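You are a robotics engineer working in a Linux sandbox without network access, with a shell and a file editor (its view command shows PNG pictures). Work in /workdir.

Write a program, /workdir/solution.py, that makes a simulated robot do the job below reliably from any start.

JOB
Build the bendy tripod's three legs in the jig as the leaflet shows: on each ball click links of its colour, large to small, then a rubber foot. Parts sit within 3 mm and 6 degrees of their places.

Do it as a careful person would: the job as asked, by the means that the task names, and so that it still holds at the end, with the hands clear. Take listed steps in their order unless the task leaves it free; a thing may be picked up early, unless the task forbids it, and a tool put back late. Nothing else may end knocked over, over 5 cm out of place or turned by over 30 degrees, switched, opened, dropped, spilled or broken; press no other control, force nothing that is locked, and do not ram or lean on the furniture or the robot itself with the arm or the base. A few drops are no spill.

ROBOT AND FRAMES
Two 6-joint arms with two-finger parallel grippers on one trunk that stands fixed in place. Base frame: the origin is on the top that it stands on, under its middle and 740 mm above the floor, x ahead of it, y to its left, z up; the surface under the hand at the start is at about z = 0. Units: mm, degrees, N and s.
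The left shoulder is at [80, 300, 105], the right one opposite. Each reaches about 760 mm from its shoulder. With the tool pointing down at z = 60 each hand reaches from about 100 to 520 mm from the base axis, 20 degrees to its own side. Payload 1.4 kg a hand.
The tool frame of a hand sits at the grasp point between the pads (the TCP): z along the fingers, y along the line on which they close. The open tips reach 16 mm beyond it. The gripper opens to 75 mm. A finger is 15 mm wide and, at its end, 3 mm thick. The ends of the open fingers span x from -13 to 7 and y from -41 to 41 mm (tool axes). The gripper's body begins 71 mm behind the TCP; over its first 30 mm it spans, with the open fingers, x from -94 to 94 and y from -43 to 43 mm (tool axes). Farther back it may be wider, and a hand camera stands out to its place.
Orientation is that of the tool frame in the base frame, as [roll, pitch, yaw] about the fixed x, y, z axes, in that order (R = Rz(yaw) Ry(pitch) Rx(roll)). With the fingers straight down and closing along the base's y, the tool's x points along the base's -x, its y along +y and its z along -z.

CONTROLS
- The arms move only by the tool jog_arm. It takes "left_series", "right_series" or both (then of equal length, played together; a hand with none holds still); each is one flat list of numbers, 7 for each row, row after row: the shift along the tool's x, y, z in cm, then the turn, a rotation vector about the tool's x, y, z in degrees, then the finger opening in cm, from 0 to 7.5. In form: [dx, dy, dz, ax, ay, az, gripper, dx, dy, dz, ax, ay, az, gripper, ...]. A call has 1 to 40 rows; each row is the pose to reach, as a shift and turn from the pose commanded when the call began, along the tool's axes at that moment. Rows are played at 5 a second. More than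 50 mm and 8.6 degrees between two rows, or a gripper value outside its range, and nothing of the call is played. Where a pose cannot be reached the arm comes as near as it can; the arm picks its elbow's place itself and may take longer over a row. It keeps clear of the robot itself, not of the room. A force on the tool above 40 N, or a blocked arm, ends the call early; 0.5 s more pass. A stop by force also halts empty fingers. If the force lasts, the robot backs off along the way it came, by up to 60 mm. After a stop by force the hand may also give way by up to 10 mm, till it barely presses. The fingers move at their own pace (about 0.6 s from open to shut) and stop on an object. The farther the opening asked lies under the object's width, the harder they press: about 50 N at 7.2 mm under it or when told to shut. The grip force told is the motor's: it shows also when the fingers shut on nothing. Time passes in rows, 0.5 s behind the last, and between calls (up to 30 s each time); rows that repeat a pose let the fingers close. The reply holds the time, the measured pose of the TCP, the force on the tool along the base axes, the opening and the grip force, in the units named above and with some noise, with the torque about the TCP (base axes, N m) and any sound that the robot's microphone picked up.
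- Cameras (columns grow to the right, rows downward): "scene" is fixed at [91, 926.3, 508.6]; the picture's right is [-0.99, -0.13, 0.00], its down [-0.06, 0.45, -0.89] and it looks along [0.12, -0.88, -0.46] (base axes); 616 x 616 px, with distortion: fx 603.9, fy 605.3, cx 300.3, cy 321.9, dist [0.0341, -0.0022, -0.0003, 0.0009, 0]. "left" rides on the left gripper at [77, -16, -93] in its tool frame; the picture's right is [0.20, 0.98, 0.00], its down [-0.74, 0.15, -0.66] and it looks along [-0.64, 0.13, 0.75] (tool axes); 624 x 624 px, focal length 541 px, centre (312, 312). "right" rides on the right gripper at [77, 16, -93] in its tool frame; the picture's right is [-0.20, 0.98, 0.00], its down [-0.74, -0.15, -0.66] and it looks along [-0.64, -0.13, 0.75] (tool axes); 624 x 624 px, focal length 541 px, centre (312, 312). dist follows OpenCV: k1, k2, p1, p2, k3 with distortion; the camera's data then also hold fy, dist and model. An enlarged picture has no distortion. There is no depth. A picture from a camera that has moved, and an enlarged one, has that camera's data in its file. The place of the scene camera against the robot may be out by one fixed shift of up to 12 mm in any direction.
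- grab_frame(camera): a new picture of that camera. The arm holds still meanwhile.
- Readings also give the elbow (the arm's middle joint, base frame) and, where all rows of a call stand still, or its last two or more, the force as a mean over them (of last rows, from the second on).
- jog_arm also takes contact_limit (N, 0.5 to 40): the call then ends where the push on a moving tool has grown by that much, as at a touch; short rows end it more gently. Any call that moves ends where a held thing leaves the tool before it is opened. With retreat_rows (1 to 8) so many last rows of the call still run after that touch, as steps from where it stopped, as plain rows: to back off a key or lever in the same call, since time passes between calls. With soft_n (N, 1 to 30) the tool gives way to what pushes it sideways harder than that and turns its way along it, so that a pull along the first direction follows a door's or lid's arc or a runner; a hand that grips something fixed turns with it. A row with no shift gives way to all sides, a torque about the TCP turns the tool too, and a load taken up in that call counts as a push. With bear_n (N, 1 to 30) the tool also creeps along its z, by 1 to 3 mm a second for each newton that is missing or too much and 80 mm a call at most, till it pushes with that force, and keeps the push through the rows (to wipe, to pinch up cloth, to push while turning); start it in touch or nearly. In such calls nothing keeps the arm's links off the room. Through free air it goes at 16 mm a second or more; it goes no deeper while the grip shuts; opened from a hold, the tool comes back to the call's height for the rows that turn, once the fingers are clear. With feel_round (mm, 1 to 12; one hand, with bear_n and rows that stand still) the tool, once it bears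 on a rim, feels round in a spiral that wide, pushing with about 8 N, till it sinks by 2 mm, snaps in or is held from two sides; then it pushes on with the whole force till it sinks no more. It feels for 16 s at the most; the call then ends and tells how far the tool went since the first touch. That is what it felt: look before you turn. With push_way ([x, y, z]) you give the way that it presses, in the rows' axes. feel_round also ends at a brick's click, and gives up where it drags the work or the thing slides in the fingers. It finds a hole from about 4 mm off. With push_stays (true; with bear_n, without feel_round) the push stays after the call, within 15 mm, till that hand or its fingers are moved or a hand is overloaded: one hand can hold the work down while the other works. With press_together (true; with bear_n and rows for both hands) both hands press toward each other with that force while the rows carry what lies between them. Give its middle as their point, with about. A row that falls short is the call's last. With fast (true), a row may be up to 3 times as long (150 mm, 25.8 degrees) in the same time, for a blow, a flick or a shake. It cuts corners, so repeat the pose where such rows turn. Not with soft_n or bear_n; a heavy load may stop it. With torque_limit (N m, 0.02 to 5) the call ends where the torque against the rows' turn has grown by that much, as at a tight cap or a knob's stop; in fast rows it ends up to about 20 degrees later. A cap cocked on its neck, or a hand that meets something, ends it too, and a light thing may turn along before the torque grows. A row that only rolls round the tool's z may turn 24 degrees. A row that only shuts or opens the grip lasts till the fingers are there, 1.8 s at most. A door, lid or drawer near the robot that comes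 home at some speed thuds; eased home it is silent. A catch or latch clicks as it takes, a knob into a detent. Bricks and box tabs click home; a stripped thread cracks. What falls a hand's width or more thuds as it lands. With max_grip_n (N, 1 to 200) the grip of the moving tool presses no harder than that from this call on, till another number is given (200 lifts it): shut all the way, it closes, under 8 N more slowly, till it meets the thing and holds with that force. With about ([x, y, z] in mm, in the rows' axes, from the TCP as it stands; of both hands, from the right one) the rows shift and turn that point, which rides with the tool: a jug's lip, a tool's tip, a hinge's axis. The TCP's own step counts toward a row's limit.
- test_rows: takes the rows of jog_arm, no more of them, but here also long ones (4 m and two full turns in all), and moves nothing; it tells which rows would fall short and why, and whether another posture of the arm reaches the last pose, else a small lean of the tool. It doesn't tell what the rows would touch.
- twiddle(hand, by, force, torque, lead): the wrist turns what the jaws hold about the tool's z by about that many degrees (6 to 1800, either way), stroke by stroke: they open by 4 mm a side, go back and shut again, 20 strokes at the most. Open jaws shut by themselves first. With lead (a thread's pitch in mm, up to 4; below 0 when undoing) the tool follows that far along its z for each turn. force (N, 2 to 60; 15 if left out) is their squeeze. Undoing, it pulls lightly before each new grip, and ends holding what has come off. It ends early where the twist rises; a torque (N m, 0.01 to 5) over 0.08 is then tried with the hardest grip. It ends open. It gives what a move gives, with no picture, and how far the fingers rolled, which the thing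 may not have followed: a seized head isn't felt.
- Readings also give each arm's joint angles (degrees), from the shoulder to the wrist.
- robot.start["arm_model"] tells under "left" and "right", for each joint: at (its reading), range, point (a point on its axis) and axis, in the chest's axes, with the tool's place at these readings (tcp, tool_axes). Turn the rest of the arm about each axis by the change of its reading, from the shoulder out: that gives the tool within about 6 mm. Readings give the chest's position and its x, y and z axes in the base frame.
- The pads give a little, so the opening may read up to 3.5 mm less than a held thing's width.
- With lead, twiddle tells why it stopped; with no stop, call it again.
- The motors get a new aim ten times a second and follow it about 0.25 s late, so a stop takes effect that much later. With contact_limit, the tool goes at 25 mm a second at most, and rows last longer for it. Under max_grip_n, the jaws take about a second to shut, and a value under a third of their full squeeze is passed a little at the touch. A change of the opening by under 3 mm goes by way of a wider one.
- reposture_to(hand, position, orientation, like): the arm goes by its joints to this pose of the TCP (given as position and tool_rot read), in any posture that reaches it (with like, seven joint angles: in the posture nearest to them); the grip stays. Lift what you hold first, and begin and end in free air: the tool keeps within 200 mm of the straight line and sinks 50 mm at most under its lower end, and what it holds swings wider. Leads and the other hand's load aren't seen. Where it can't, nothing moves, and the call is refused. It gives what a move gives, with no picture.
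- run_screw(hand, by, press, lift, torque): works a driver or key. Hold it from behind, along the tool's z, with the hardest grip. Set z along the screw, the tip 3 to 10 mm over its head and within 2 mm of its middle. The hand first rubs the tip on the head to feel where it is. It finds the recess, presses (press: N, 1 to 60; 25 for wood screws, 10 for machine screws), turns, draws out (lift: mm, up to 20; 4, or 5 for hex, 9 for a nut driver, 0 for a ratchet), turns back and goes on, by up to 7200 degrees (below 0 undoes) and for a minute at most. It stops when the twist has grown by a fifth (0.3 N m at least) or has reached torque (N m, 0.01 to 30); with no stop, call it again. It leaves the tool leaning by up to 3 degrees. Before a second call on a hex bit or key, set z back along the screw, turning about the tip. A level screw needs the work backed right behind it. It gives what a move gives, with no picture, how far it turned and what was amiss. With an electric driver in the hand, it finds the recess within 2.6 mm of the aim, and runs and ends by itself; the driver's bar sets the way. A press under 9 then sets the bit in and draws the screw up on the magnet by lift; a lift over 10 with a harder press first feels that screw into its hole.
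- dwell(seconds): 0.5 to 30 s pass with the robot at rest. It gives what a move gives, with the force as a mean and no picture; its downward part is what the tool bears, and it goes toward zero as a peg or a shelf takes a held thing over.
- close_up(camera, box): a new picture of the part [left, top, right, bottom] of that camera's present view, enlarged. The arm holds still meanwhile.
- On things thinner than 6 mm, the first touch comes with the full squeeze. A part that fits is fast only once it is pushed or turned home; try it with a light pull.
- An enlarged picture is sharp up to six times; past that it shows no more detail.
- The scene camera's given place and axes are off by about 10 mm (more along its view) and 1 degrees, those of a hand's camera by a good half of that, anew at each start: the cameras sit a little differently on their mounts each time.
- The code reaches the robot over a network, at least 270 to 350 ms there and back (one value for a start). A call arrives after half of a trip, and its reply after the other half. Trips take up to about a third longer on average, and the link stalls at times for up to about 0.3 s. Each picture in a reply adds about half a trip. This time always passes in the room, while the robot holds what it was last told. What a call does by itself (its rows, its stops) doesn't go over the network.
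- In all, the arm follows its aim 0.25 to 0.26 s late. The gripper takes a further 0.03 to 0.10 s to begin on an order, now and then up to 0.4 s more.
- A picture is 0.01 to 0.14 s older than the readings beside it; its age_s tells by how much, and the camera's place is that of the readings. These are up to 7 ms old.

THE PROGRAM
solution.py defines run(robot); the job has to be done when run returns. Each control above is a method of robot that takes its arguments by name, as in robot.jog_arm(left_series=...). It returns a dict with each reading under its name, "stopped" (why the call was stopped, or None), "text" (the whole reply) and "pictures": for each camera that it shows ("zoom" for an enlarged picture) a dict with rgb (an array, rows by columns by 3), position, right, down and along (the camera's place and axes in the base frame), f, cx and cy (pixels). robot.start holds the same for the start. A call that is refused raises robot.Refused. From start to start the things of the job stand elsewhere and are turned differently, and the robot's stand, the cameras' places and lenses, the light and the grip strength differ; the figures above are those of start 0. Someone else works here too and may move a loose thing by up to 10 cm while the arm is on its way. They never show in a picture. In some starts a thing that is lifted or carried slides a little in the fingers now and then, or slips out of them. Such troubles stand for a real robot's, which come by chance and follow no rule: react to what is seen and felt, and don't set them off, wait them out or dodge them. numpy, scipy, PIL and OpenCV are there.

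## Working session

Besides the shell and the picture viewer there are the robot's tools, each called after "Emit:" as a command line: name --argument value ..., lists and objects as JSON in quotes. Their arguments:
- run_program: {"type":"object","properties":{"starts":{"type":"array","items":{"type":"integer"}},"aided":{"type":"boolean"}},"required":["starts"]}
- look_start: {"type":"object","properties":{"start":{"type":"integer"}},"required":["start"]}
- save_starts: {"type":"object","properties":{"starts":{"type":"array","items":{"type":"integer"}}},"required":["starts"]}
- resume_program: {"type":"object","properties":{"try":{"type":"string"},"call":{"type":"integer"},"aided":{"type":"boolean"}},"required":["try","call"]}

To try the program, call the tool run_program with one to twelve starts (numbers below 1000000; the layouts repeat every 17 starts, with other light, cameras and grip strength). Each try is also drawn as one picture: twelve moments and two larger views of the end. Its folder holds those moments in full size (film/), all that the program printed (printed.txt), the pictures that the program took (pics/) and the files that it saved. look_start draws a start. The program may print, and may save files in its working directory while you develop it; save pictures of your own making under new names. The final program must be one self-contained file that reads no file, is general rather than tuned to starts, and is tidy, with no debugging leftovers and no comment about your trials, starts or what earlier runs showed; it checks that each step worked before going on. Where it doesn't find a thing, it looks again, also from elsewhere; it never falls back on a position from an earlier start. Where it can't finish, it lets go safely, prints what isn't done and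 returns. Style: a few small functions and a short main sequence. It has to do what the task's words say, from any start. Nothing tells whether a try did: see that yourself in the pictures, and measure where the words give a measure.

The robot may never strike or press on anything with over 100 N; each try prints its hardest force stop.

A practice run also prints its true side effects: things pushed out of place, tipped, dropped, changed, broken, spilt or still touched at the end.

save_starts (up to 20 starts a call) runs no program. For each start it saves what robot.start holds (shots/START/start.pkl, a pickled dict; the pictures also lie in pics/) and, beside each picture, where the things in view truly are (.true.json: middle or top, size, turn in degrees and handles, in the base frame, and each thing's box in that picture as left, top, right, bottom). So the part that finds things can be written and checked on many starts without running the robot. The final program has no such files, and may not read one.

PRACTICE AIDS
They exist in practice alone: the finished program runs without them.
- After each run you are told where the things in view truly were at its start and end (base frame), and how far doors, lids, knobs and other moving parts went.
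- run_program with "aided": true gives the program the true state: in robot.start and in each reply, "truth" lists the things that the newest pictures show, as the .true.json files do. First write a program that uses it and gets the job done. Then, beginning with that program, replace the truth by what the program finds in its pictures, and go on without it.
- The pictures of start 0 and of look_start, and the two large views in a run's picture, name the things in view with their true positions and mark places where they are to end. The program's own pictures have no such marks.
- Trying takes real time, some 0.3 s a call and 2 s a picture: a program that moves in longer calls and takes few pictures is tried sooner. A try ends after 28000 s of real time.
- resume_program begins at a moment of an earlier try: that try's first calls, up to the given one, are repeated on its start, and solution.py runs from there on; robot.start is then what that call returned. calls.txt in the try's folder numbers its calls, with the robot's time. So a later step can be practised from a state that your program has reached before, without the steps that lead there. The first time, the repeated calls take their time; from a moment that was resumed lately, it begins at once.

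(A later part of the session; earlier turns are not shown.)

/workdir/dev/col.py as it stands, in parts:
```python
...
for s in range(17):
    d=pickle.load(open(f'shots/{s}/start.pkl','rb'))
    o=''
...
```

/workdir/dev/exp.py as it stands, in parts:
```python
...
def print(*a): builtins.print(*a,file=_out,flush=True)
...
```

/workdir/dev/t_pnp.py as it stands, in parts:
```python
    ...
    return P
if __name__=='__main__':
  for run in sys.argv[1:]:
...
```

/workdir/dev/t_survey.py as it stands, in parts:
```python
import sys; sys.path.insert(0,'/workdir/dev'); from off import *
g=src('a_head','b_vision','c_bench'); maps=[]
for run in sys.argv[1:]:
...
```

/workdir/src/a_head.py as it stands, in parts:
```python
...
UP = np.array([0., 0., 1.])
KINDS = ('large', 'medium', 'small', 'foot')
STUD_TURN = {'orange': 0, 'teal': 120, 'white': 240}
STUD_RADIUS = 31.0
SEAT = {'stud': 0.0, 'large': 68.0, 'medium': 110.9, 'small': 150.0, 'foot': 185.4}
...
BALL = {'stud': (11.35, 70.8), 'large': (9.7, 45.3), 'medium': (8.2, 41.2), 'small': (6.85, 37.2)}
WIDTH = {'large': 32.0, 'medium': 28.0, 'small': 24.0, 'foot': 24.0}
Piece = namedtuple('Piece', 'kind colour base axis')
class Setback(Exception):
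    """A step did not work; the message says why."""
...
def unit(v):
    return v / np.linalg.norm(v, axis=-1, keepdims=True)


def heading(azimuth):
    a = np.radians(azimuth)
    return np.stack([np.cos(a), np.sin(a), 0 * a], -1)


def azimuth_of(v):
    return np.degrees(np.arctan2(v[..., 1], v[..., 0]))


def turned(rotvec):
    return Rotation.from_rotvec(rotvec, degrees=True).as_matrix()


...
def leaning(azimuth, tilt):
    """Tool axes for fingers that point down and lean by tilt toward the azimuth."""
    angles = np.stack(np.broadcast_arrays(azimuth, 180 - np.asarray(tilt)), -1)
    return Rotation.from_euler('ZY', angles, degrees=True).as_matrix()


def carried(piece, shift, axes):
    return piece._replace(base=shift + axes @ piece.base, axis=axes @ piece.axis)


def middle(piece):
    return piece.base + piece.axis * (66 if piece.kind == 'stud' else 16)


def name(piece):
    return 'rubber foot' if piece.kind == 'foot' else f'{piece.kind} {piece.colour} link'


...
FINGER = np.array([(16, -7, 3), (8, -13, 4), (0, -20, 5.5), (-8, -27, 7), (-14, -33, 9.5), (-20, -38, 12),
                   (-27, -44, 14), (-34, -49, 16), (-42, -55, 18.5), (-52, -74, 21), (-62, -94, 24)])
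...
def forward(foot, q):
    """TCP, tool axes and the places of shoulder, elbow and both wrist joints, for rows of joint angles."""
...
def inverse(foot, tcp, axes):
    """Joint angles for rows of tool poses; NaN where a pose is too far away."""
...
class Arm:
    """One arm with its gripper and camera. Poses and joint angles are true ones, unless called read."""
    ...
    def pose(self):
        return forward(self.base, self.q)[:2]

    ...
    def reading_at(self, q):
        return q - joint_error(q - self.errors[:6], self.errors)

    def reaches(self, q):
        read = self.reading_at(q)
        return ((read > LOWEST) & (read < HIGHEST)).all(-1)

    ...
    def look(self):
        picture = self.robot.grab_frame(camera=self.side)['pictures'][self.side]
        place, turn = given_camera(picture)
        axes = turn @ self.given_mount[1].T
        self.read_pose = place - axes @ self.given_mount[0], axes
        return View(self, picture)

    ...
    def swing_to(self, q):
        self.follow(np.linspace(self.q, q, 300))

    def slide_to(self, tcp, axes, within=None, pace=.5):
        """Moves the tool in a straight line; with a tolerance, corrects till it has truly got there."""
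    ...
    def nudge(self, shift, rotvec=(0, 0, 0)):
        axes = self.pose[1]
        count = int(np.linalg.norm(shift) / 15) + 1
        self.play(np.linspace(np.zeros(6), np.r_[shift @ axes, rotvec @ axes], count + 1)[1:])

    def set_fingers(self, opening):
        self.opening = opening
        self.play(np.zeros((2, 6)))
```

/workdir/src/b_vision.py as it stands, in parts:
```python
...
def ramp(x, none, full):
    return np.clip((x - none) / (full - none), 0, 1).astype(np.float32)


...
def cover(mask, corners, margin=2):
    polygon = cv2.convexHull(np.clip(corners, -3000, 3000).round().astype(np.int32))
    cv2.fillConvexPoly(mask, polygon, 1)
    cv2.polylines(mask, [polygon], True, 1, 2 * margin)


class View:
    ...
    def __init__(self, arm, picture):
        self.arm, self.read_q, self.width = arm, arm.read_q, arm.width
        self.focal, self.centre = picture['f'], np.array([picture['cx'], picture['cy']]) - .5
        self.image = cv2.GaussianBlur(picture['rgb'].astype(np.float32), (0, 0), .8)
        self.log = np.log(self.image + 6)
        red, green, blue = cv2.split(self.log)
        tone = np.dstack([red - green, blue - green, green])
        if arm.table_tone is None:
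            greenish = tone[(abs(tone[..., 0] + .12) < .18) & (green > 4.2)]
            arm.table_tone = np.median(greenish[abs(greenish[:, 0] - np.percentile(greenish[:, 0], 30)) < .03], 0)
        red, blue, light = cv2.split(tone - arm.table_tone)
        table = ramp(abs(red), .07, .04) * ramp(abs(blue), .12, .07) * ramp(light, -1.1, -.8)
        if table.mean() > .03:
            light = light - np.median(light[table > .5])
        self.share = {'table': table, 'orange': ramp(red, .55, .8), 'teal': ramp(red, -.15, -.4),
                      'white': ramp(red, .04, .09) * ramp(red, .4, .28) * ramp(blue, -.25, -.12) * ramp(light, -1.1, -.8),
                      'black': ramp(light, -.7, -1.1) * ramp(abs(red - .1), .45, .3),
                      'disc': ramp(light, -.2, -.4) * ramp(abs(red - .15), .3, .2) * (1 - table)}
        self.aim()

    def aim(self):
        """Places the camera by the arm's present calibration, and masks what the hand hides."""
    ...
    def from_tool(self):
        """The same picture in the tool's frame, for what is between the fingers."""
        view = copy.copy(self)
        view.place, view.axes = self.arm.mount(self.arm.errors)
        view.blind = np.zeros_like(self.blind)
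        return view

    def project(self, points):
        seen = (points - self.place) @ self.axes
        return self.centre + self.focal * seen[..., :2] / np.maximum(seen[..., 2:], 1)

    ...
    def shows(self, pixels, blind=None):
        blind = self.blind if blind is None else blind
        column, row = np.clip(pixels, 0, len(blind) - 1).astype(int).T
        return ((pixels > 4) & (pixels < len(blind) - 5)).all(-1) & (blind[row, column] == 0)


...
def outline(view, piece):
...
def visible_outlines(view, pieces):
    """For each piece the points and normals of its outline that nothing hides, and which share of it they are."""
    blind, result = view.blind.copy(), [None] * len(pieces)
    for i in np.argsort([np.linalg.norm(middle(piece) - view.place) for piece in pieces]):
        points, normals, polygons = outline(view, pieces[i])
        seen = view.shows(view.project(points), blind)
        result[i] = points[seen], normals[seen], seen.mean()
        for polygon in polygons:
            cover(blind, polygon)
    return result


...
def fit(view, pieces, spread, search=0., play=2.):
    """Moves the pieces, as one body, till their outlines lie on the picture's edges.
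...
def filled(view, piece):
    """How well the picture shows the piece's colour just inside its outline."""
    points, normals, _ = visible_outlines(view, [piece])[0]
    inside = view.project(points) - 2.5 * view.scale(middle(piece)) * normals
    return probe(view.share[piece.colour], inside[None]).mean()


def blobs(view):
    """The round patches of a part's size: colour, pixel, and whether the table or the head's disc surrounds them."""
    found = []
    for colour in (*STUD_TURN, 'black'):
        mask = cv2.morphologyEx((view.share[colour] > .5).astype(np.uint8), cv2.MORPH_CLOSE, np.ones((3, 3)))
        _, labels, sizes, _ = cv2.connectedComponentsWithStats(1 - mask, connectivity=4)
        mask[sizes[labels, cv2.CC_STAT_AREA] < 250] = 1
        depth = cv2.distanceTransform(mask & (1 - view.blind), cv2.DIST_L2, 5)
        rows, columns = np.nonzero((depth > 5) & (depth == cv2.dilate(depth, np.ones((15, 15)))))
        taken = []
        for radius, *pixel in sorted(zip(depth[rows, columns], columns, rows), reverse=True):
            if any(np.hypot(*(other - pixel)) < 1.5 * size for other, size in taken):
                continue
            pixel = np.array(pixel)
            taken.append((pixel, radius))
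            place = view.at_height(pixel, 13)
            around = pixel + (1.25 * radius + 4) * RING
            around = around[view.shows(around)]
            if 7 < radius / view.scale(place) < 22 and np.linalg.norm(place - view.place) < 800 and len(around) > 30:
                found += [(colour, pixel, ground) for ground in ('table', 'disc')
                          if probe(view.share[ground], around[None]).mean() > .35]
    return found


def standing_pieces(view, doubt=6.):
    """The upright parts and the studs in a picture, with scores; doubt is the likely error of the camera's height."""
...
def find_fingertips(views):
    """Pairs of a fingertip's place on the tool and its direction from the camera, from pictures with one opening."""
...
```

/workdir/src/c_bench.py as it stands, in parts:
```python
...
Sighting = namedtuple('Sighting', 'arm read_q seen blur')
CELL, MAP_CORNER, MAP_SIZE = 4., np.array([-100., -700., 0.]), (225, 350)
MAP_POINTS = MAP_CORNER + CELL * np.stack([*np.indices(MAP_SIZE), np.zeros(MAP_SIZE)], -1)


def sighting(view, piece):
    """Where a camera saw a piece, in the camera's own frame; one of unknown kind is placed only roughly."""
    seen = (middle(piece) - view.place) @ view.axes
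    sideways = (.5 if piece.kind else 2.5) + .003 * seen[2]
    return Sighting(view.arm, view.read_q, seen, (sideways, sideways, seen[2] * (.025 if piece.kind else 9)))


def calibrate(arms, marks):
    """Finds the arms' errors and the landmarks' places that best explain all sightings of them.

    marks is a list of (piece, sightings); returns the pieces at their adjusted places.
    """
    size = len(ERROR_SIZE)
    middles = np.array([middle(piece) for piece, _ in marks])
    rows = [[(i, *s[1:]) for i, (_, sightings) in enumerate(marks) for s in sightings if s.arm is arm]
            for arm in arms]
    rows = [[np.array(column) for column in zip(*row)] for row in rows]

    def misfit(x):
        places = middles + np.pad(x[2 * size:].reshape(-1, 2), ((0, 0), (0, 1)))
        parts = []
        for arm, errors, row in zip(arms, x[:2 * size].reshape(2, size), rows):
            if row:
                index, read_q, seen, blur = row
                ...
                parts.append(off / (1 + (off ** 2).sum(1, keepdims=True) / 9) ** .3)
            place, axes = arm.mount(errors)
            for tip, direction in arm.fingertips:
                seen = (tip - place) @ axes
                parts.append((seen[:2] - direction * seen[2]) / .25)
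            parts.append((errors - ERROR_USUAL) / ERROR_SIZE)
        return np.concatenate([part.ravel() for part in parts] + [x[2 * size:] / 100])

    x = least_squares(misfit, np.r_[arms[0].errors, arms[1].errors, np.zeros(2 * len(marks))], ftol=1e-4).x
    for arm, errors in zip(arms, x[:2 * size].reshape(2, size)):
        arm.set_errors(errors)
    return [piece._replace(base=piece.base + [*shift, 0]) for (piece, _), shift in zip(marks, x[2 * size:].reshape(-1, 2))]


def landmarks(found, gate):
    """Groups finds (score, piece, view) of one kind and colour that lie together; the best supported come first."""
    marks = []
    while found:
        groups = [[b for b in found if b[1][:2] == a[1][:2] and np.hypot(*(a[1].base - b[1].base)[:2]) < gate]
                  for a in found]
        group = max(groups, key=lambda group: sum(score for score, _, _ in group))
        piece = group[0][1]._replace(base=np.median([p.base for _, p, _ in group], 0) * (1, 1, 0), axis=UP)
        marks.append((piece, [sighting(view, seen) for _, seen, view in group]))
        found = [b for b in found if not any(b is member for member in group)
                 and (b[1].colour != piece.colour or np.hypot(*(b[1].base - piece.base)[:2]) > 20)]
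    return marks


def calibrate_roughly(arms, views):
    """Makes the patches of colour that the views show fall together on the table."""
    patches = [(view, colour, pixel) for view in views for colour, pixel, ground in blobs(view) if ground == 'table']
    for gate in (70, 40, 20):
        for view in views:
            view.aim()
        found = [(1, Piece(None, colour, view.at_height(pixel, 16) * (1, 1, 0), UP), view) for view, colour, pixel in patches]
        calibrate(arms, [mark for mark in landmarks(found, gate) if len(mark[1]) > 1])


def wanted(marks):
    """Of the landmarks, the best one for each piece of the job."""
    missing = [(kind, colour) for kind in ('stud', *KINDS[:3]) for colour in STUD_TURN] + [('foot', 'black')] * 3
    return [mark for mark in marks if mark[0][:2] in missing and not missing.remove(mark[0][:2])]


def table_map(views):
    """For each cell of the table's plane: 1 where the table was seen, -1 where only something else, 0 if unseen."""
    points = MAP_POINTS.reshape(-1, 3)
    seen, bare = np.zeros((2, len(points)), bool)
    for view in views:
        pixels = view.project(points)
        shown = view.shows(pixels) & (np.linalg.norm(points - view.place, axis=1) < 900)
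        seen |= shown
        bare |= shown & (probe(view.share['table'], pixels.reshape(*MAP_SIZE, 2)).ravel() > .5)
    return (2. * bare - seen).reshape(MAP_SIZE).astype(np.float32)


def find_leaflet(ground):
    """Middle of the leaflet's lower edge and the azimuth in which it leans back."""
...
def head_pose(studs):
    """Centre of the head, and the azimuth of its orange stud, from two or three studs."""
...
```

```bash
cd /workdir && python3 - <<'E'
s=open('src/b_vision.py').read()
a=s.index("        red, blue, light = cv2.split(tone - arm.table_tone)"); b=s.index("        self.aim()\n\n    def aim")
s=s[:a]+'''        tone = tone - arm.table_tone
        near = (abs(tone) < (.06, .1, 1)).all(2)
        red, blue, light = cv2.split(tone - np.median(tone[near], 0) if near.mean() > .05 else tone)
        table = ramp(abs(red), .08, .05) * ramp(abs(blue), .13, .08) * ramp(light, -1.2, -.9)
        bright = np.maximum(ramp(light, -.5, -.3), ramp(blue, .12, .08) * ramp(light, -1.2, -.9))
        self.share = {'table': table, 'orange': ramp(red, .5, .75), 'teal': ramp(red, -.15, -.4),
                      'white': ramp(red, .05, .1) * ramp(red, .4, .28) * ramp(blue, -.25, -.12) * bright,
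                      'black': ramp(light, -1.1, -1.5) * ramp(abs(red - .1), .45, .3),
                      'disc': ramp(light, -.2, -.4) * ramp(abs(red - .15), .3, .2) * (1 - table)}
'''+s[b:]
s=s.replace('''    def project(self, points):''','''    def hide(self, pieces):
        """The same picture with these pieces masked."""
        view = copy.copy(self)
        view.blind = self.blind.copy()
        for piece in pieces:
            if (middle(piece) - self.place) @ self.axes[:, 2] > 40:
                for polygon in outline(self, piece)[2]:
                    cover(view.blind, polygon, 3)
        return view

    def project(self, points):''')
s=s.replace('''        points, normals, polygons = outline(view, pieces[i])
        seen = view.shows(view.project(points), blind)
        result[i] = points[seen], normals[seen], seen.mean()
''','''        points, normals, polygons = outline(view, pieces[i])
        seen = view.shows(view.project(points), blind)
        result[i] = points[seen], normals[seen], seen.sum() / max(len(seen), 1)
''')
open('src/b_vision.py','w').write(s)

s=open('src/c_bench.py').read()
s=s.replace('''def sighting(view, piece):''','''class Mark:
    """A piece and the sightings of it. Once the piece has gone from there, the mark only serves the calibration."""

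    def __init__(self, piece, sightings):
        self.piece, self.sightings, self.there = piece, sightings, True


def sighting(view, piece):''')
s=s.replace('''    """Finds the arms' errors and the landmarks' places that best explain all sightings of them.

    marks is a list of (piece, sightings); returns the pieces at their adjusted places.
    """
''','''    """Adjusts the arms' errors and the marks' places so that they best explain all sightings."""
''')
s=s.replace("middle(piece) for piece, _ in marks","middle(mark.piece) for mark in marks").replace("for i, (_, sightings) in enumerate(marks) for s in sightings if s.arm is arm]\n            for arm in arms]","for i, mark in enumerate(marks) for s in mark.sightings if s.arm is arm] for arm in arms]")
s=s.replace("    return [piece._replace(base=piece.base + [*shift, 0]) for (piece, _), shift in zip(marks, x[2 * size:].reshape(-1, 2))]\n","""    for mark, shift in zip(marks, x[2 * size:].reshape(-1, 2)):
        mark.piece = mark.piece._replace(base=mark.piece.base + [*shift, 0])
""")
s=s.replace("marks.append((piece, [sighting(view, seen) for _, seen, view in group]))","marks.append(Mark(piece, [sighting(view, seen) for _, seen, view in group]))")
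s=s.replace("if len(mark[1]) > 1]","if len(mark.sightings) > 1]")
a=s.index('def wanted'); b=s.index('def table_map'); s=s[:a]+s[b:]
s=s.replace("ftol=1e-4)","ftol=1e-3)")
s+='''def beyond(*gaps):
    """Distance to a convex body, from how far a point lies beyond each of its faces."""
    return np.sqrt(sum(np.maximum(gap, 0) ** 2 for gap in gaps))


class Bench:
    """What is known of the table: the head with what is built on it, the loose parts and the leaflet."""

    def __init__(self, robot):
        self.arms = [Arm(robot, 'left'), Arm(robot, 'right')]
        self.marks, self.studs = [], []
        self.built = dict.fromkeys(STUD_TURN, 0)
        self.ground = self.leaflet = None

    @property
    def head(self):
        return head_pose([mark.piece for mark in self.studs])

    def loose(self, kind=None, colour=None):
        return [mark for mark in self.marks if mark.there and (kind is None or mark.piece[:2] == (kind, colour))]

    def needed(self, kind, colour):
        """How many such parts the legs still lack."""
        return sum(self.built[leg] <= KINDS.index(kind) for leg in STUD_TURN if colour in (leg, 'black'))

    def seat(self, leg, kind):
        """The piece of this kind as it is to sit on a leg."""
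        centre, turn = self.head
        base = centre + STUD_RADIUS * heading(turn + STUD_TURN[leg]) + SEAT[kind] * UP
        return Piece(kind, 'black' if kind == 'foot' else leg, base, UP)

    def leg(self, leg):
        return [self.seat(leg, kind) for kind in ('stud', *KINDS[:self.built[leg]])]

    def legs(self):
        return [piece for leg in STUD_TURN for piece in self.leg(leg)]

    def fixed_distance(self, points):
        """How far points are from the jig, the leaflet, the robot's post and the arms' feet."""
        height = points[..., 2]
        (centre, turn), (edge, lean) = self.head, self.leaflet
        u, v = ((points - centre) @ heading(turn + quarter) for quarter in (0, 90))
        behind, along = ((points - edge) @ heading(lean + quarter) for quarter in (0, 90))
        return np.min([beyond(abs(u) - 53, abs(v) - 53, height - 46), beyond(np.hypot(u, v) - 49, height - 58),
                       beyond(abs(along) - 210, .45 * height - .89 * behind, height - 265, behind - 193),
                       beyond(np.hypot(points[..., 0], points[..., 1]) - np.where(height < 90, 50, 30))], 0)

    def distance(self, points, spare=None):
        """How far points are from everything on the table, but for what stands at the place spare."""
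        posts = [(*(piece.base + h * piece.axis), r) for piece in self.legs() + [mark.piece for mark in self.loose()]
                 if spare is None or np.hypot(*(piece.base - spare)[:2]) > 12 for h, r in POSTS[piece.kind]]
        nearest = self.fixed_distance(points)
        x, y, z = np.moveaxis(points, -1, 0).copy()
        for post_x, post_y, top, radius in posts:
            nearest = np.minimum(nearest, beyond(np.hypot(x - post_x, y - post_y) - radius, z - top))
        return nearest

    def plausible(self, piece):
        """Whether a loose part can stand there."""
        return self.fixed_distance(piece.base) > 18 and self.on_table(piece.base, 30).any()

    def on_table(self, place, within):
        return self.ground[np.linalg.norm(MAP_POINTS - place * (1, 1, 0), axis=2) < within] > 0

    def calibrate(self):
        calibrate(self.arms, [mark for mark in self.marks + self.studs if mark.sightings])

    def take_stock(self, views):
        """Calibrates the arms on the views, and finds the head, the leaflet and the parts in them."""
        for arm, shut in itertools.product(self.arms, (True, False)):
            arm.fingertips += find_fingertips([view for view in views if view.arm is arm and (view.width < 20) == shut])
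        calibrate_roughly(self.arms, views)
        marks = landmarks([(*find, view) for view in views for find in standing_pieces(view.aim())], 18)
        studs = [[mark for mark in marks if mark.piece[:2] == ('stud', colour)] for colour in STUD_TURN]
        heads = [head for count in (3, 2) for some in itertools.combinations(studs, count) for head in itertools.product(*some)
                 if all(abs(np.linalg.norm(a.piece.base - b.piece.base) - 54) < 7 for a, b in itertools.combinations(head, 2))]
        if not heads:
            raise Setback('the head was not found')
        self.studs = list(max(heads, key=lambda head: sum(len(mark.sightings) for mark in head)))
        self.ground = table_map(views)
        self.leaflet = find_leaflet(self.ground)
        for mark in marks:
            kind, colour = mark.piece[:2]
            if kind != 'stud' and self.plausible(mark.piece) and len(self.loose(kind, colour)) < self.needed(kind, colour):
                self.marks.append(mark)
        self.calibrate()
        self.ground = table_map([view.aim() for view in views])
        self.leaflet = find_leaflet(self.ground)

    def see_parts(self, view):
        """Brings the loose parts up to date with a view; returns the marks that it shows."""
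        shown, strangers = [], []
        for score, piece in standing_pieces(view.hide(self.legs())):
            if piece.kind != 'stud' and self.plausible(piece):
                near = [mark for mark in self.loose() if np.hypot(*(mark.piece.base - piece.base)[:2]) < 22]
                if near and near[0].piece[:2] == piece[:2] and np.hypot(*(near[0].piece.base - piece.base)[:2]) < 12:
                    near[0].sightings.append(sighting(view, piece))
                    shown.append(near[0])
                elif score > .75 and all(mark.piece[:2] == piece[:2] for mark in near):
                    strangers.append(piece)
        for piece in strangers:
            alike = self.loose(*piece[:2])
            if len(alike) >= self.needed(*piece[:2]):
                unseen = [mark for mark in alike if mark not in shown]
                if not unseen:
                    continue
                min(unseen, key=lambda mark: np.linalg.norm(mark.piece.base - piece.base)).there = False
            self.marks.append(Mark(piece._replace(base=piece.base * (1, 1, 0), axis=UP), [sighting(view, piece)]))
            shown.append(self.marks[-1])
        return shown


'''
s=s.replace('''CELL, MAP_CORNER''','''# Each piece as upright posts that enclose it: height of the top, radius.
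POSTS = {'stud': [(60, 16.5), (82, 11.5)], 'large': [(27, 16.5), (55, 11)], 'medium': [(26, 14.5), (49.5, 9.5)],
         'small': [(25, 12.5), (44, 8)], 'foot': [(30, 12.5)]}
CELL, MAP_CORNER''')
open('src/c_bench.py','w').write(s)
E
cat > src/d_plan.py <<'E'
# ---------------------------------------------------------------- planning

Approach = namedtuple('Approach', 'cost azimuth away')
TILTS = (15, 20, 25, 30, 35)
HIGH_WAY, LOW_WAY = (30, 62), (44, 30)      # ways out from a part: back and up
PICK_SLACK, RELEASE_SLACK = 18, 11          # how much wider than a part the fingers open


def hand_spheres(arm, opening, held):
    """The hand, and what it holds, as rows of x, y, z and radius in the tool's frame."""
    fingers = [(x, sign * (opening / 2 + y), z, 0) for z, back, thick in FINGER for sign in (-1, 1)
               for y, count in ((0, 2), (thick, 2 + int((6 - back) / 12))) for x in np.linspace(back, 6, count)]
    body = [(x, y, -83, 14) for x in np.linspace(-82, -5, 5) for y in (-29, -10, 10, 29)]
    motor = [(-44, 0, z, 31) for z in (-110, -140, -170, -195)]
    camera = np.linspace((89, -18 * arm.sign, -105, 19), (-15, 0, -128, 6), 7)
    load = [(*(held.base + h * held.axis), WIDTH[held.kind] / 2) for h in (12, 30)] if held else []
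    return np.array([*fingers, *body, *motor, *camera, *load], float)


def link_spheres(q, joints):
    """Centres of spheres of radius 42 that enclose the arm's links, from the shoulder out."""
    shoulder, elbow, wrist, cross = joints
    motor = cross + 65 * unit(np.cross(cross - wrist, heading(q[..., 0] - 90)))
    return np.moveaxis([*np.linspace(shoulder, elbow, 7), *np.linspace(elbow, wrist, 7), cross, motor], 0, -2)


def clearance(bench, arm, q, opening, held=None, spare=None, floor=-99):
    """For rows of joint angles, how near the arm comes to the things, to the other arm and to itself."""
    tcp, axes, joints = forward(arm.base, q)
    spheres = hand_spheres(arm, opening, held)
    hand, radius = tcp[:, None] + spheres[:, :3] @ axes.transpose(0, 2, 1), spheres[:, 3]
    links = link_spheres(q, joints)
    other = bench.arms[arm is bench.arms[0]]
    other_tcp, _, other_joints = forward(other.base, other.q)
    others = np.vstack([link_spheres(other.q, other_joints), np.linspace(other_tcp, other_joints[3], 4),
                        other.foot + np.outer((20, 70), UP)])
    own = np.concatenate([links[:, :7], np.broadcast_to(arm.foot + np.outer((20, 70), UP), (len(q), 2, 3))], 1)
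    bulk = radius > 0
    gaps = [bench.distance(hand, spare) - radius, bench.distance(links) - 42, hand[..., 2] - radius - floor,
            (hand[..., 2] - radius)[:, spheres[:, 2] < -40],
            np.linalg.norm(hand[:, bulk, None] - own[:, None], axis=3).min(2) - radius[bulk] - 42,
            np.linalg.norm(np.hstack([hand[:, ::4], links])[:, :, None] - others, axis=3).min(2) - 85]
    return np.hstack(gaps).min(1)


def gripped(piece, tilt):
    """An upright piece as it is to sit between fingers that lean by tilt, in the tool's frame."""
    axis = leaning(0, tilt).T @ UP
    return piece._replace(base=np.array([.5, 0, 16]) - 5 * axis, axis=axis)


def holding(held, base, azimuth, axis=UP):
    """The tool pose, turned to the azimuth, that brings the held piece's base and axis to the given ones."""
    axes = leaning(azimuth, np.degrees(np.arctan2(-held.axis[0], -held.axis[2])))
    axes = turned(np.degrees(np.cross(axes @ held.axis, axis))) @ axes
    return base - axes @ held.base, axes


def approach(bench, arm, held, base, slack, ways=(HIGH_WAY,)):
    """The best azimuth and way out for taking or leaving a piece at base; its cost is infinite if there is none."""
    best = Approach(np.inf, None, None)
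    swivel = np.arange(-105., 106., 15.)
    azimuth = azimuth_of(base - arm.base) + swivel
    tcp, axes = holding(held, base, azimuth)
    for rank, (back, up) in enumerate(ways):
        away = up * UP - back * heading(azimuth)
        stops = tcp[:, None] + np.stack([0 * away, away / 3, away * 2 / 3, away, 0 * away + 32 * UP], 1)
        q = inverse(arm.base, stops, axes[:, None])
        usable = np.flatnonzero(arm.reaches(q).all(1))
        if len(usable):
            room = clearance(bench, arm, q[usable].reshape(-1, 6), WIDTH[held.kind] + slack, spare=base).reshape(-1, 5).min(1)
            lens = stops[usable, 4] + axes[usable] @ arm.given_mount[0]
            sight = bench.distance(np.linspace(lens, base + 5 * UP, 16)[:-2], base).min(0)
            cost = (np.where(room < 3, np.inf, (np.maximum(15 - room, 0) / 4) ** 2) + np.maximum(12 - sight, 0) / 4
                    + (swivel[usable] / 50) ** 2 + rank / 2)
            if cost.min() < best.cost:
                best = Approach(cost.min(), azimuth[usable[cost.argmin()]], away[usable[cost.argmin()]])
    return best


def taking(bench, arm, piece, tilt):
    return approach(bench, arm, gripped(piece, tilt), piece.base, PICK_SLACK)


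def mounting(bench, arm, held, seat):
    return approach(bench, arm, held, seat.base, RELEASE_SLACK, (HIGH_WAY, LOW_WAY))


def options(bench, cost):
    """Every (cost, arm, tilt), the cheapest first; a moderate lean is preferred."""
    return sorted([(cost(arm, tilt) + ((tilt - 22) / 8) ** 2, arm, tilt) for arm in bench.arms for tilt in TILTS],
                  key=lambda option: option[0])


def free_spot(bench, piece, giver, tilt, taker, next_tilt):
    """A roomy place on the table where one arm can leave a piece and the other, or the same, take it."""
    bare = cv2.distanceTransform((bench.ground > 0).astype(np.uint8), cv2.DIST_L2, 5) * CELL
    spots = MAP_POINTS[::6, ::6][bare[::6, ::6] > 35]
    reach = np.array([np.linalg.norm(spots - arm.base, axis=1) for arm in (giver, taker)])
    merit = np.minimum(bench.distance(spots), 90) - .4 * np.maximum(abs(reach - 310) - 90, 0).sum(0)
    merit -= .03 * np.linalg.norm(spots - piece.base, axis=1)
    best = np.inf, None
    for rank, spot in enumerate(spots[np.argsort(-merit)[:20]]):
        moved = piece._replace(base=spot, axis=UP)
        cost = taking(bench, giver, moved, tilt).cost + taking(bench, taker, moved, next_tilt).cost + rank / 10
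        best = min(best, (cost, spot), key=lambda entry: entry[0])
    if best[1] is None:
        raise Setback(f'there is no free place for the {name(piece)}')
    return best[1]


def route(bench, arm, goal):
    """Joint angles to pass through on the way to the goal, well clear of everything."""
    def room(q):
        return clearance(bench, arm, q, max(arm.width, arm.opening), arm.held, floor=42)

    azimuth, radius, height = np.array(list(itertools.product(range(-100, 101, 20), (150, 220, 300, 380), (110, 175, 240))), float).T
    nodes = inverse(arm.base, arm.base + radius[:, None] * heading(azimuth) + height[:, None] * UP, leaning(azimuth, 25))
    nodes = nodes[arm.reaches(nodes)]
    nodes = np.vstack([arm.q, goal, nodes[room(nodes) > 25]])
    tcps = forward(arm.base, nodes)[0]
    length = np.linalg.norm(tcps - tcps[:, None], axis=2) + np.linalg.norm(nodes - nodes[:, None], axis=2) + 60
    cost, known, least = length.copy(), set(), min(4, room(nodes[:2]).min() - 1)
    while True:
        previous = dijkstra(cost, indices=0, return_predecessors=True)[1]
        if previous[1] < 0:
            raise Setback(f'the {arm.side} arm finds no free way')
        path = [1]
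        while path[0] != 0:
            path.insert(0, previous[path[0]])
        unknown = set(zip(path, path[1:])) - known
        if not unknown:
            return nodes[path[1:]]
        for a, b in unknown:
            gaps = room(np.linspace(nodes[a], nodes[b], int(length[a, b] / 18)))
            cost[a, b] *= np.inf if gaps.min() < least else 1 + .04 * np.mean(np.maximum(25 - gaps, 0) ** 2)
        known |= unknown


E
cat > src/e_steps.py <<'E'
# ---------------------------------------------------------------- the steps

# Postures of the left arm in which its camera looks down from high up: opening, base joint angles, other joints.
SWEEPS = ((0., (50, 10, -30, -70), (-37, 93, 79, -16, -108)),
          (75., (-46, -11, 29, 69, 104), (-36, 95, 81, -43, -105)),
          (75., (95, 50, 5, -40), (-40, 110, 80, -35, -105)))


def mirrored(arm, q):
    return np.array(q, float) * (arm.sign, 1, 1, 1, arm.sign, arm.sign)


def parked(arm):
    return mirrored(arm, (35, -28, 102, 80, 0, 0))


def sweep(arm):
    """Yields views of the table from above. The arm must be parked, and is so again once all are taken."""
    for opening, swings, posture in SWEEPS:
        arm.opening = opening
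        for swing in swings:
            arm.swing_to(mirrored(arm, (swing, *posture)))
            yield arm.look()
    arm.swing_to(mirrored(arm, (45, *SWEEPS[1][2])))
    arm.swing_to(parked(arm))


def survey(bench):
    for arm in bench.arms:
        arm.slide_to(arm.foot + 180 * heading(arm.q[0]) + 225 * UP, leaning(arm.q[0], 22), pace=1)
        arm.swing_to(parked(arm))
    bench.take_stock([view for arm in bench.arms for view in sweep(arm)])


def park(bench, arm):
    if abs(arm.q - parked(arm)).max() > 8:
        for q in route(bench, arm, parked(arm)):
            arm.swing_to(q)


def travel(bench, arm, tcp, axes):
    """Brings the tool to a pose in free air, with the other arm parked."""
    park(bench, bench.arms[arm is bench.arms[0]])
    for q in route(bench, arm, inverse(arm.base, tcp, axes)):
        arm.swing_to(q)
    if np.linalg.norm(arm.pose[0] - tcp) > 4:
        arm.slide_to(tcp, axes)


def search(bench, kind, colour):
    """Looks over the table again for a part that is not where it was."""
    for arm in bench.arms:
        for each in bench.arms:
            park(bench, each)
        for view in sweep(arm):
            bench.see_parts(view)
        if bench.loose(kind, colour):
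            return
    raise Setback(f'the {name(Piece(kind, colour, None, None))} was not found')


def measure(bench, view, mark, near, search):
    """The marked part, fitted anew near a known pose; None if it does not show there."""
    in_front = [piece for piece in bench.legs() + [other.piece for other in bench.loose() if other is not mark]
                if np.linalg.norm(middle(piece) - view.place) < np.linalg.norm(middle(near) - view.place)]
    view = view.aim().hide(in_front)
    (piece,), (support,), (shown,) = fit(view, [near], (search, search, search / 2, .3, .3, .3), search)
    return piece if shown > .3 and support > .55 and filled(view, piece) > .4 else None


def measure_held(arm, view, search):
    """Brings the pose of the part between the fingers up to date."""
    hand = view.from_tool()
    fits = [fit(hand, [arm.held], (1, .7, 1, .3, .5, .3), play=1)]
    if fits[0].support[0] < .8:
        fits += [fit(hand, [carried(arm.held, np.zeros(3), turned([0, lean, 0]))], (4, 1, 4, 1, 5, 1), search)
                 for lean in (0, -8, 8)]
    arm.held = max(fits, key=lambda found: found.support[0]).pieces[0]


def measure_legs(bench, view, search):
    """Fits all that is built; returns piece, support and shown share by leg and kind."""
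    arm = view.aim().arm
    view = view.hide([carried(arm.held, *arm.pose)] if arm.held else [])
    found = fit(view, bench.legs(), (search, search, search / 2, .5, .5, 1), search)
    keys = [(leg, piece.kind) for leg in STUD_TURN for piece in bench.leg(leg)]
    return dict(zip(keys, zip(*found)))


def pick(bench, arm, mark, tilt):
    """Takes an upright part by its body, and lifts it."""
    piece, held = mark.piece, gripped(mark.piece, tilt)
    plan = taking(bench, arm, piece, tilt)
    arm.opening = WIDTH[piece.kind] + PICK_SLACK
    tcp, axes = holding(held, piece.base, plan.azimuth)
    travel(bench, arm, tcp + plan.away, axes)
    view, known = arm.look(), bench.loose()
    bench.see_parts(view)
    bench.calibrate()
    if bench.loose() != known:
        raise Setback('a part has been moved')
    for share, search, within in ((.3, 10, None), (0, 4, 1.)):
        piece = measure(bench, view, mark, piece, search)
        if piece is None:
            mark.there = False
            arm.slide_to(tcp + plan.away, axes)
            bench.see_parts(arm.look())
            raise Setback(f'the {name(mark.piece)} has gone from its place')
        tcp, axes = holding(held, piece.base, plan.azimuth)
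        if share:
            arm.slide_to(tcp + .8 * plan.away, axes, 2)
        arm.slide_to(tcp + share * plan.away, axes, within or 1.5)
        view = arm.look() if share else None
    here, now = arm.pose
    arm.set_fingers(0)
    if abs(arm.width - WIDTH[piece.kind]) > 2:
        arm.set_fingers(WIDTH[piece.kind] + PICK_SLACK)
        arm.slide_to(tcp + plan.away, axes)
        raise Setback(f'the fingers did not close on the {name(piece)}')
    mark.there = False
    arm.held = piece._replace(base=(piece.base - here) @ now * (1, 0, 1), axis=UP @ now)
    arm.slide_to(tcp + plan.away + 8 * UP, axes)
    measure_held(arm, arm.look(), 4)


def press(arm, tcp, limit):
    """Lowers the tool over tcp till a snap, or till the command leads the tool by limit; then eases off."""
    arm.sounds.clear()
    start, sent, lead = arm.pose[0], np.zeros(3), np.zeros(3)
    while not any('snap' in sound for sound in arm.sounds) and lead[2] > -limit and arm.pose[0][2] > tcp[2] - 8:
        step = np.r_[(tcp - arm.pose[0])[:2] * (1 if lead[2] > -4 else .3), -3]
        arm.nudge(step)
        sent += step
        lead = sent - (arm.pose[0] - start)
    arm.nudge(-lead * (0, 0, 1))
    return any('snap' in sound for sound in arm.sounds)


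def let_go(arm, away):
    tcp, axes = arm.pose
    width, arm.held = WIDTH[arm.held.kind], None
    arm.set_fingers(width + RELEASE_SLACK)
    arm.slide_to(tcp + away, axes)


def set_down(bench, arm, spot):
    """Leaves the held part upright on the table."""
    piece = arm.held._replace(base=spot, axis=UP)
    plan = approach(bench, arm, arm.held, spot, RELEASE_SLACK)
    tcp, axes = holding(arm.held, spot, plan.azimuth)
    travel(bench, arm, tcp + plan.away + 8 * UP, axes)
    measure_held(arm, arm.look(), 8)
    tcp, axes = holding(arm.held, spot, plan.azimuth)
    arm.slide_to(tcp + 20 * UP, axes)
    arm.slide_to(tcp + 7 * UP, axes, 2)
    press(arm, tcp, 6)
    let_go(arm, plan.away)
    bench.marks.append(Mark(piece, []))


def click_on(bench, arm, leg):
    """Lines the held part up with the ball on top of a leg, presses it on and lets go."""
    kind, under = arm.held.kind, bench.leg(leg)[-1].kind
    seat = bench.seat(leg, kind)
    plan = mounting(bench, arm, arm.held, seat)
    if plan.cost == np.inf:
        raise Setback(f'the {arm.side} arm cannot bring the {name(seat)} to its ball')
    entry = SEAT[under] + sum(BALL[under]) - SEAT[kind]
    travel(bench, arm, *holding(arm.held, seat.base + 32 * UP, plan.azimuth))
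    for search, gap in ((12, 12), (3, 1.5)):
        view = arm.look()
        measure_held(arm, view, 8)
        found = measure_legs(bench, view, search)
        if search > 5:
            for mark in bench.studs:
                mark.sightings.append(sighting(view, found[mark.piece.colour, 'stud'][0]))
            bench.calibrate()
            measure_held(arm, view, 8)
            found = measure_legs(bench, view, 5)
        below, support, shown = found[leg, under]
        if support < .5 or shown < .25:
            raise Setback(f'the ball for the {name(seat)} does not show')
        tcp, axes = holding(arm.held, below.base + (SEAT[kind] - SEAT[under]) * below.axis, plan.azimuth, below.axis)
        arm.slide_to(tcp + (entry + gap) * UP, axes, .7)
    snapped = press(arm, tcp, 45)
    let_go(arm, plan.away)
    if not snapped:
        raise Setback(f'the {name(seat)} did not snap on')
    bench.built[leg] += 1
    measure_legs(bench, arm.look(), 5)


def add_piece(bench, leg, kind):
    """One go at the next piece of a leg: mounts it, or brings it to where an arm can take it and mount it."""
    seat = bench.seat(leg, kind)
    if not bench.loose(kind, seat.colour):
        search(bench, kind, seat.colour)
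    put = options(bench, lambda arm, tilt: mounting(bench, arm, gripped(seat, tilt), seat).cost)
    takes = [(*option, mark) for mark in bench.loose(kind, seat.colour)
             for option in options(bench, lambda arm, tilt: taking(bench, arm, mark.piece, tilt).cost)]
    cost, arm, tilt, mark = min([(take[0] + put_cost, *take[1:]) for take in takes for put_cost, *how in put
                                 if tuple(how) == take[1:3]], key=lambda option: option[0])
    first = min(takes, key=lambda option: option[0])
    if first[0] + put[0][0] == np.inf:
        raise Setback(f'the {name(seat)} is out of reach')
    if cost < first[0] + put[0][0] + 9:
        pick(bench, arm, mark, tilt)
        click_on(bench, arm, leg)
    else:
        _, arm, tilt, mark = first
        spot = free_spot(bench, mark.piece, arm, tilt, *put[0][1:])
        pick(bench, arm, mark, tilt)
        set_down(bench, arm, spot)


def run(robot):
    bench = Bench(robot)
    survey(bench)
    order = sorted(STUD_TURN, key=lambda leg: -bench.seat(leg, 'stud').base[0])
    for level, kind in enumerate(KINDS):
        for leg in order:
            for _ in range(5):
                try:
                    add_piece(bench, leg, kind)
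                except Setback as setback:
                    print(setback)
                    if 'moved' not in str(setback) and 'gone' not in str(setback):
                        return
                if bench.built[leg] > level:
                    break
    for arm in bench.arms:
        park(bench, arm)
E
cat > dev/t_plan.py <<'E'
import sys,json; sys.path.insert(0,'/workdir/dev'); from off import *
g=src('a_head','b_vision','c_bench','d_plan','e_steps'); UP=g['UP']; Piece=g['Piece']; Mark=g['Mark']
def world(s):
    st=pickle.load(open(f'shots/{s}/start.pkl','rb')); T={}
    for f in glob.glob(f'shots/{s}/pics/*.true.json'):
        for t in json.load(open(f))['things']: T[t['name'],tuple(t['centre'])]=t
    b=g['Bench'](types.SimpleNamespace(start=st))
    for t in T.values():
        w=t['name'].split(); c=np.array([*t['centre'][:2],0.])
        if w[-1]=='link': b.marks.append(Mark(Piece(w[0],w[1],c,UP),[]))
        if w[-1]=='foot': b.marks.append(Mark(Piece('foot','black',c,UP),[]))
        if w[-1]=='head': b.studs=[Mark(Piece('stud',k,c+31*g['heading'](t['yaw']+90.+a),UP),[]) for k,a in g['STUD_TURN'].items()]
        if w[-1]=='leaflet': b.leaflet=c-96.5*g['heading'](t['yaw']+90.),t['yaw']+90.
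    P=g['MAP_POINTS']; b.ground=np.where((b.distance(P)>0)&(abs(P[...,1])<560)&(P[...,0]>90)&(P[...,0]<650),1,-1)
    return b
def put(arm,q): arm.read_pose=g['forward'](arm.foot,arm.reading_at(q))[:2]
if __name__=='__main__':
  for s in map(int,sys.argv[1:]):
    b=world(s); out=[]; t0=time.time()
    for a in b.arms: put(a,g['parked'](a))
    def go(arm,tcp,axes):
        o=b.arms[arm is b.arms[0]]; put(o,g['parked'](o)); R=g['route'](b,arm,g['inverse'](arm.base,tcp,axes)); path=np.vstack([np.linspace(x,y,30) for x,y in zip([arm.q,*R],R)])
        out.append(f"v{len(R)-1}/{g['clearance'](b,arm,path,50,arm.held).min():.0f}"); put(arm,R[-1])
    def pick(b,arm,mark,tilt):
        p=g['taking'](b,arm,mark.piece,tilt); h=g['gripped'](mark.piece,tilt); out.append(f"|{mark.piece.kind[0]}{mark.piece.colour[0]} {arm.side[0].upper()}{tilt} {p.azimuth-g['azimuth_of'](mark.piece.base-arm.base):.0f}:{p.cost:.1f}")
        tcp,ax=g['holding'](h,mark.piece.base,p.azimuth); arm.width=arm.opening=50; go(arm,tcp+p.away,ax); arm.held=h; mark.there=False; arm.width=30; arm.opening=0; put(arm,g['inverse'](arm.base,tcp+p.away+8*UP,ax))
    def click(b,arm,leg):
        seat=b.seat(leg,arm.held.kind); p=g['mounting'](b,arm,arm.held,seat); out.append(f">{p.azimuth-g['azimuth_of'](seat.base-arm.base):.0f}:{p.cost:.1f}")
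        go(arm,*g['holding'](arm.held,seat.base+32*UP,p.azimuth)); tcp,ax=g['holding'](arm.held,seat.base,p.azimuth); put(arm,g['inverse'](arm.base,tcp+p.away,ax)); arm.held=None; b.built[leg]+=1
    def down(b,arm,spot): out.append(f'RELAY{spot[:2]}'); b.marks.append(Mark(arm.held._replace(base=spot,axis=UP),[])); arm.held=None
    def search(b,k,c): b.built[leg]+=1; raise g['Setback']('')
    g.update(pick=pick,click_on=click,set_down=down,search=search)
    for lv,kind in enumerate(g['KINDS']):
        for leg in sorted(g['STUD_TURN'],key=lambda leg:-b.seat(leg,'stud').base[0]):
            for i in range(3):
                try: g['add_piece'](b,leg,kind)
                except g['Setback'] as e:
                    if str(e): out.append('!!'+str(e)); b.built[leg]+=1
                if b.built[leg]>lv: break
    txt=' '.join(out).split('|'); import re
    odd=[t for t in txt if '!!' in t or 'RELAY' in t or any(float(x)>3.5 for x in re.findall(r':([\d.]+)',t)) or any(int(x)<9 for x in re.findall(r'/(-?\d+)',t))]
    print(s,round(time.time()-t0),'s',len(txt)-1,'|'.join(odd))
E
export OMP_NUM_THREADS=1; python3 dev/t_plan.py 0 1 2 3 4 5 6 7 8 > /tmp/o1 2>&1 & python3 dev/t_plan.py 9 10 11 12 13 14 15 16 >/tmp/o2 2>&1; wait; cat /tmp/o1 /tmp/o2
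```

```text
0 17 s 4 !!the large orange link is out of reach |lt R30 30:0.4 v0/28 >-15:3.1 v1/12 !!there is no free place for the large white link !!there is no free place for the medium teal link |mw R25 0:0.0 v1/9 >0:0.0 v1/18 !!the small orange link is out of reach |sw R30 0:0.0 v0/25 >0:0.0 v0/22 !!the rubber foot is out of reach !!the rubber foot is out of reach 
1 28 s 15 lt R20 -30:0.4 v0/27 RELAY[140. -28.] |lw L20 0:0.0 v0/24 >0:5.1 v1/12 |mo R20 0:0.0 v0/32 RELAY[140. 116.] |mt R20 -60:5.4 v1/24 >0:0.9 v1/10 |mw R30 75:3.6 v1/29 >0:0.0 v1/15 |fb L20 30:0.4 v0/23 RELAY[140.  92.] 
2 31 s 14 lt L25 -60:3.9 v1/23 >0:0.3 v1/14 |lw L20 15:0.1 v0/26 >0:5.1 v1/12 |mw L25 15:0.1 v1/31 >0:2.3 v0/14 !!the small orange link is out of reach |st R20 -45:1.2 v0/23 RELAY[ 140. -100.] |sw R20 0:0.0 v0/36 RELAY[140. -52.] |fb R20 0:0.0 v0/45 RELAY[140.  92.] 
3 23 s 11 lw L20 0:0.0 v1/16 >-15:5.5 v2/12 |fb L25 -75:4.8 v0/31 >30:2.8 v1/13
4 26 s 12 lw L35 -90:12.2 v1/25 >60:3.9 v1/13 |mo R20 -15:0.1 v0/30 RELAY[308. -76.] |fb L25 0:0.0 v0/26 >0:0.0 v1/23 !!the rubber foot is out of reach
5 26 s 14 lo L20 75:3.8 v0/27 >0:0.2 v0/14 |lw L20 30:0.4 v0/24 >0:5.1 v1/12 |mw R20 -30:0.4 v0/32 RELAY[ 164. -148.] |fb L20 0:0.0 v0/45 RELAY[140.  92.] 
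6 24 s 12 lt R20 0:0.0 v0/26 RELAY[ 140. -100.] |lw L25 0:0.0 v1/23 >60:5.4 v1/12 |so L20 0:8.7 v2/4 >0:0.0 v1/6 |fb R20 0:0.0 v0/45 RELAY[140. -76.] 
7 28 s 12 lt R20 0:0.0 v0/27 RELAY[ 140. -100.] |lw L20 -15:0.8 v0/26 >0:5.1 v2/12 |mw R20 0:0.0 v0/32 RELAY[140.  68.] |so R15 -60:6.3 v1/26 >0:0.5 v1/22 !!the small teal link is out of reach 
8 31 s 13 lt R20 -30:0.4 v0/27 RELAY[ 140. -100.] |lw L20 0:0.0 v0/20 >0:5.1 v1/12 |st R20 0:0.0 v0/36 RELAY[140.  68.] 
9 15 s 9 
10 31 s 14 lt R20 0:0.0 v0/27 RELAY[ 140. -100.] |lw L20 30:0.4 v0/25 >0:5.1 v1/12 |mo R20 -15:1.7 v0/16 RELAY[ 140. -124.] |mw R20 -30:0.4 v0/32 RELAY[140. -76.] 
11 18 s 11 lw L20 0:0.0 v1/24 >-15:5.2 v1/12 |mo R20 0:0.0 v0/32 RELAY[ 140. -100.] 
12 22 s 11 lw L20 0:0.0 v1/15 >-15:5.2 v2/12 |so L25 60:4.0 v1/14 >0:0.0 v1/14 
13 28 s 15 lw L20 30:0.4 v0/26 >-15:5.2 v1/12 |mw R20 0:0.0 v0/21 RELAY[260. -52.] |so L20 30:0.4 v0/36 RELAY[140. 140.] |fb L20 0:0.0 v0/45 RELAY[140. -28.] 
14 20 s 11 lw L25 30:0.7 v1/24 >45:4.8 v1/12 
15 18 s 12 
16 30 s 13 lw L20 0:0.0 v1/25 >-15:5.2 v2/12 |st R20 0:0.0 v0/36 RELAY[164. -52.] 
```

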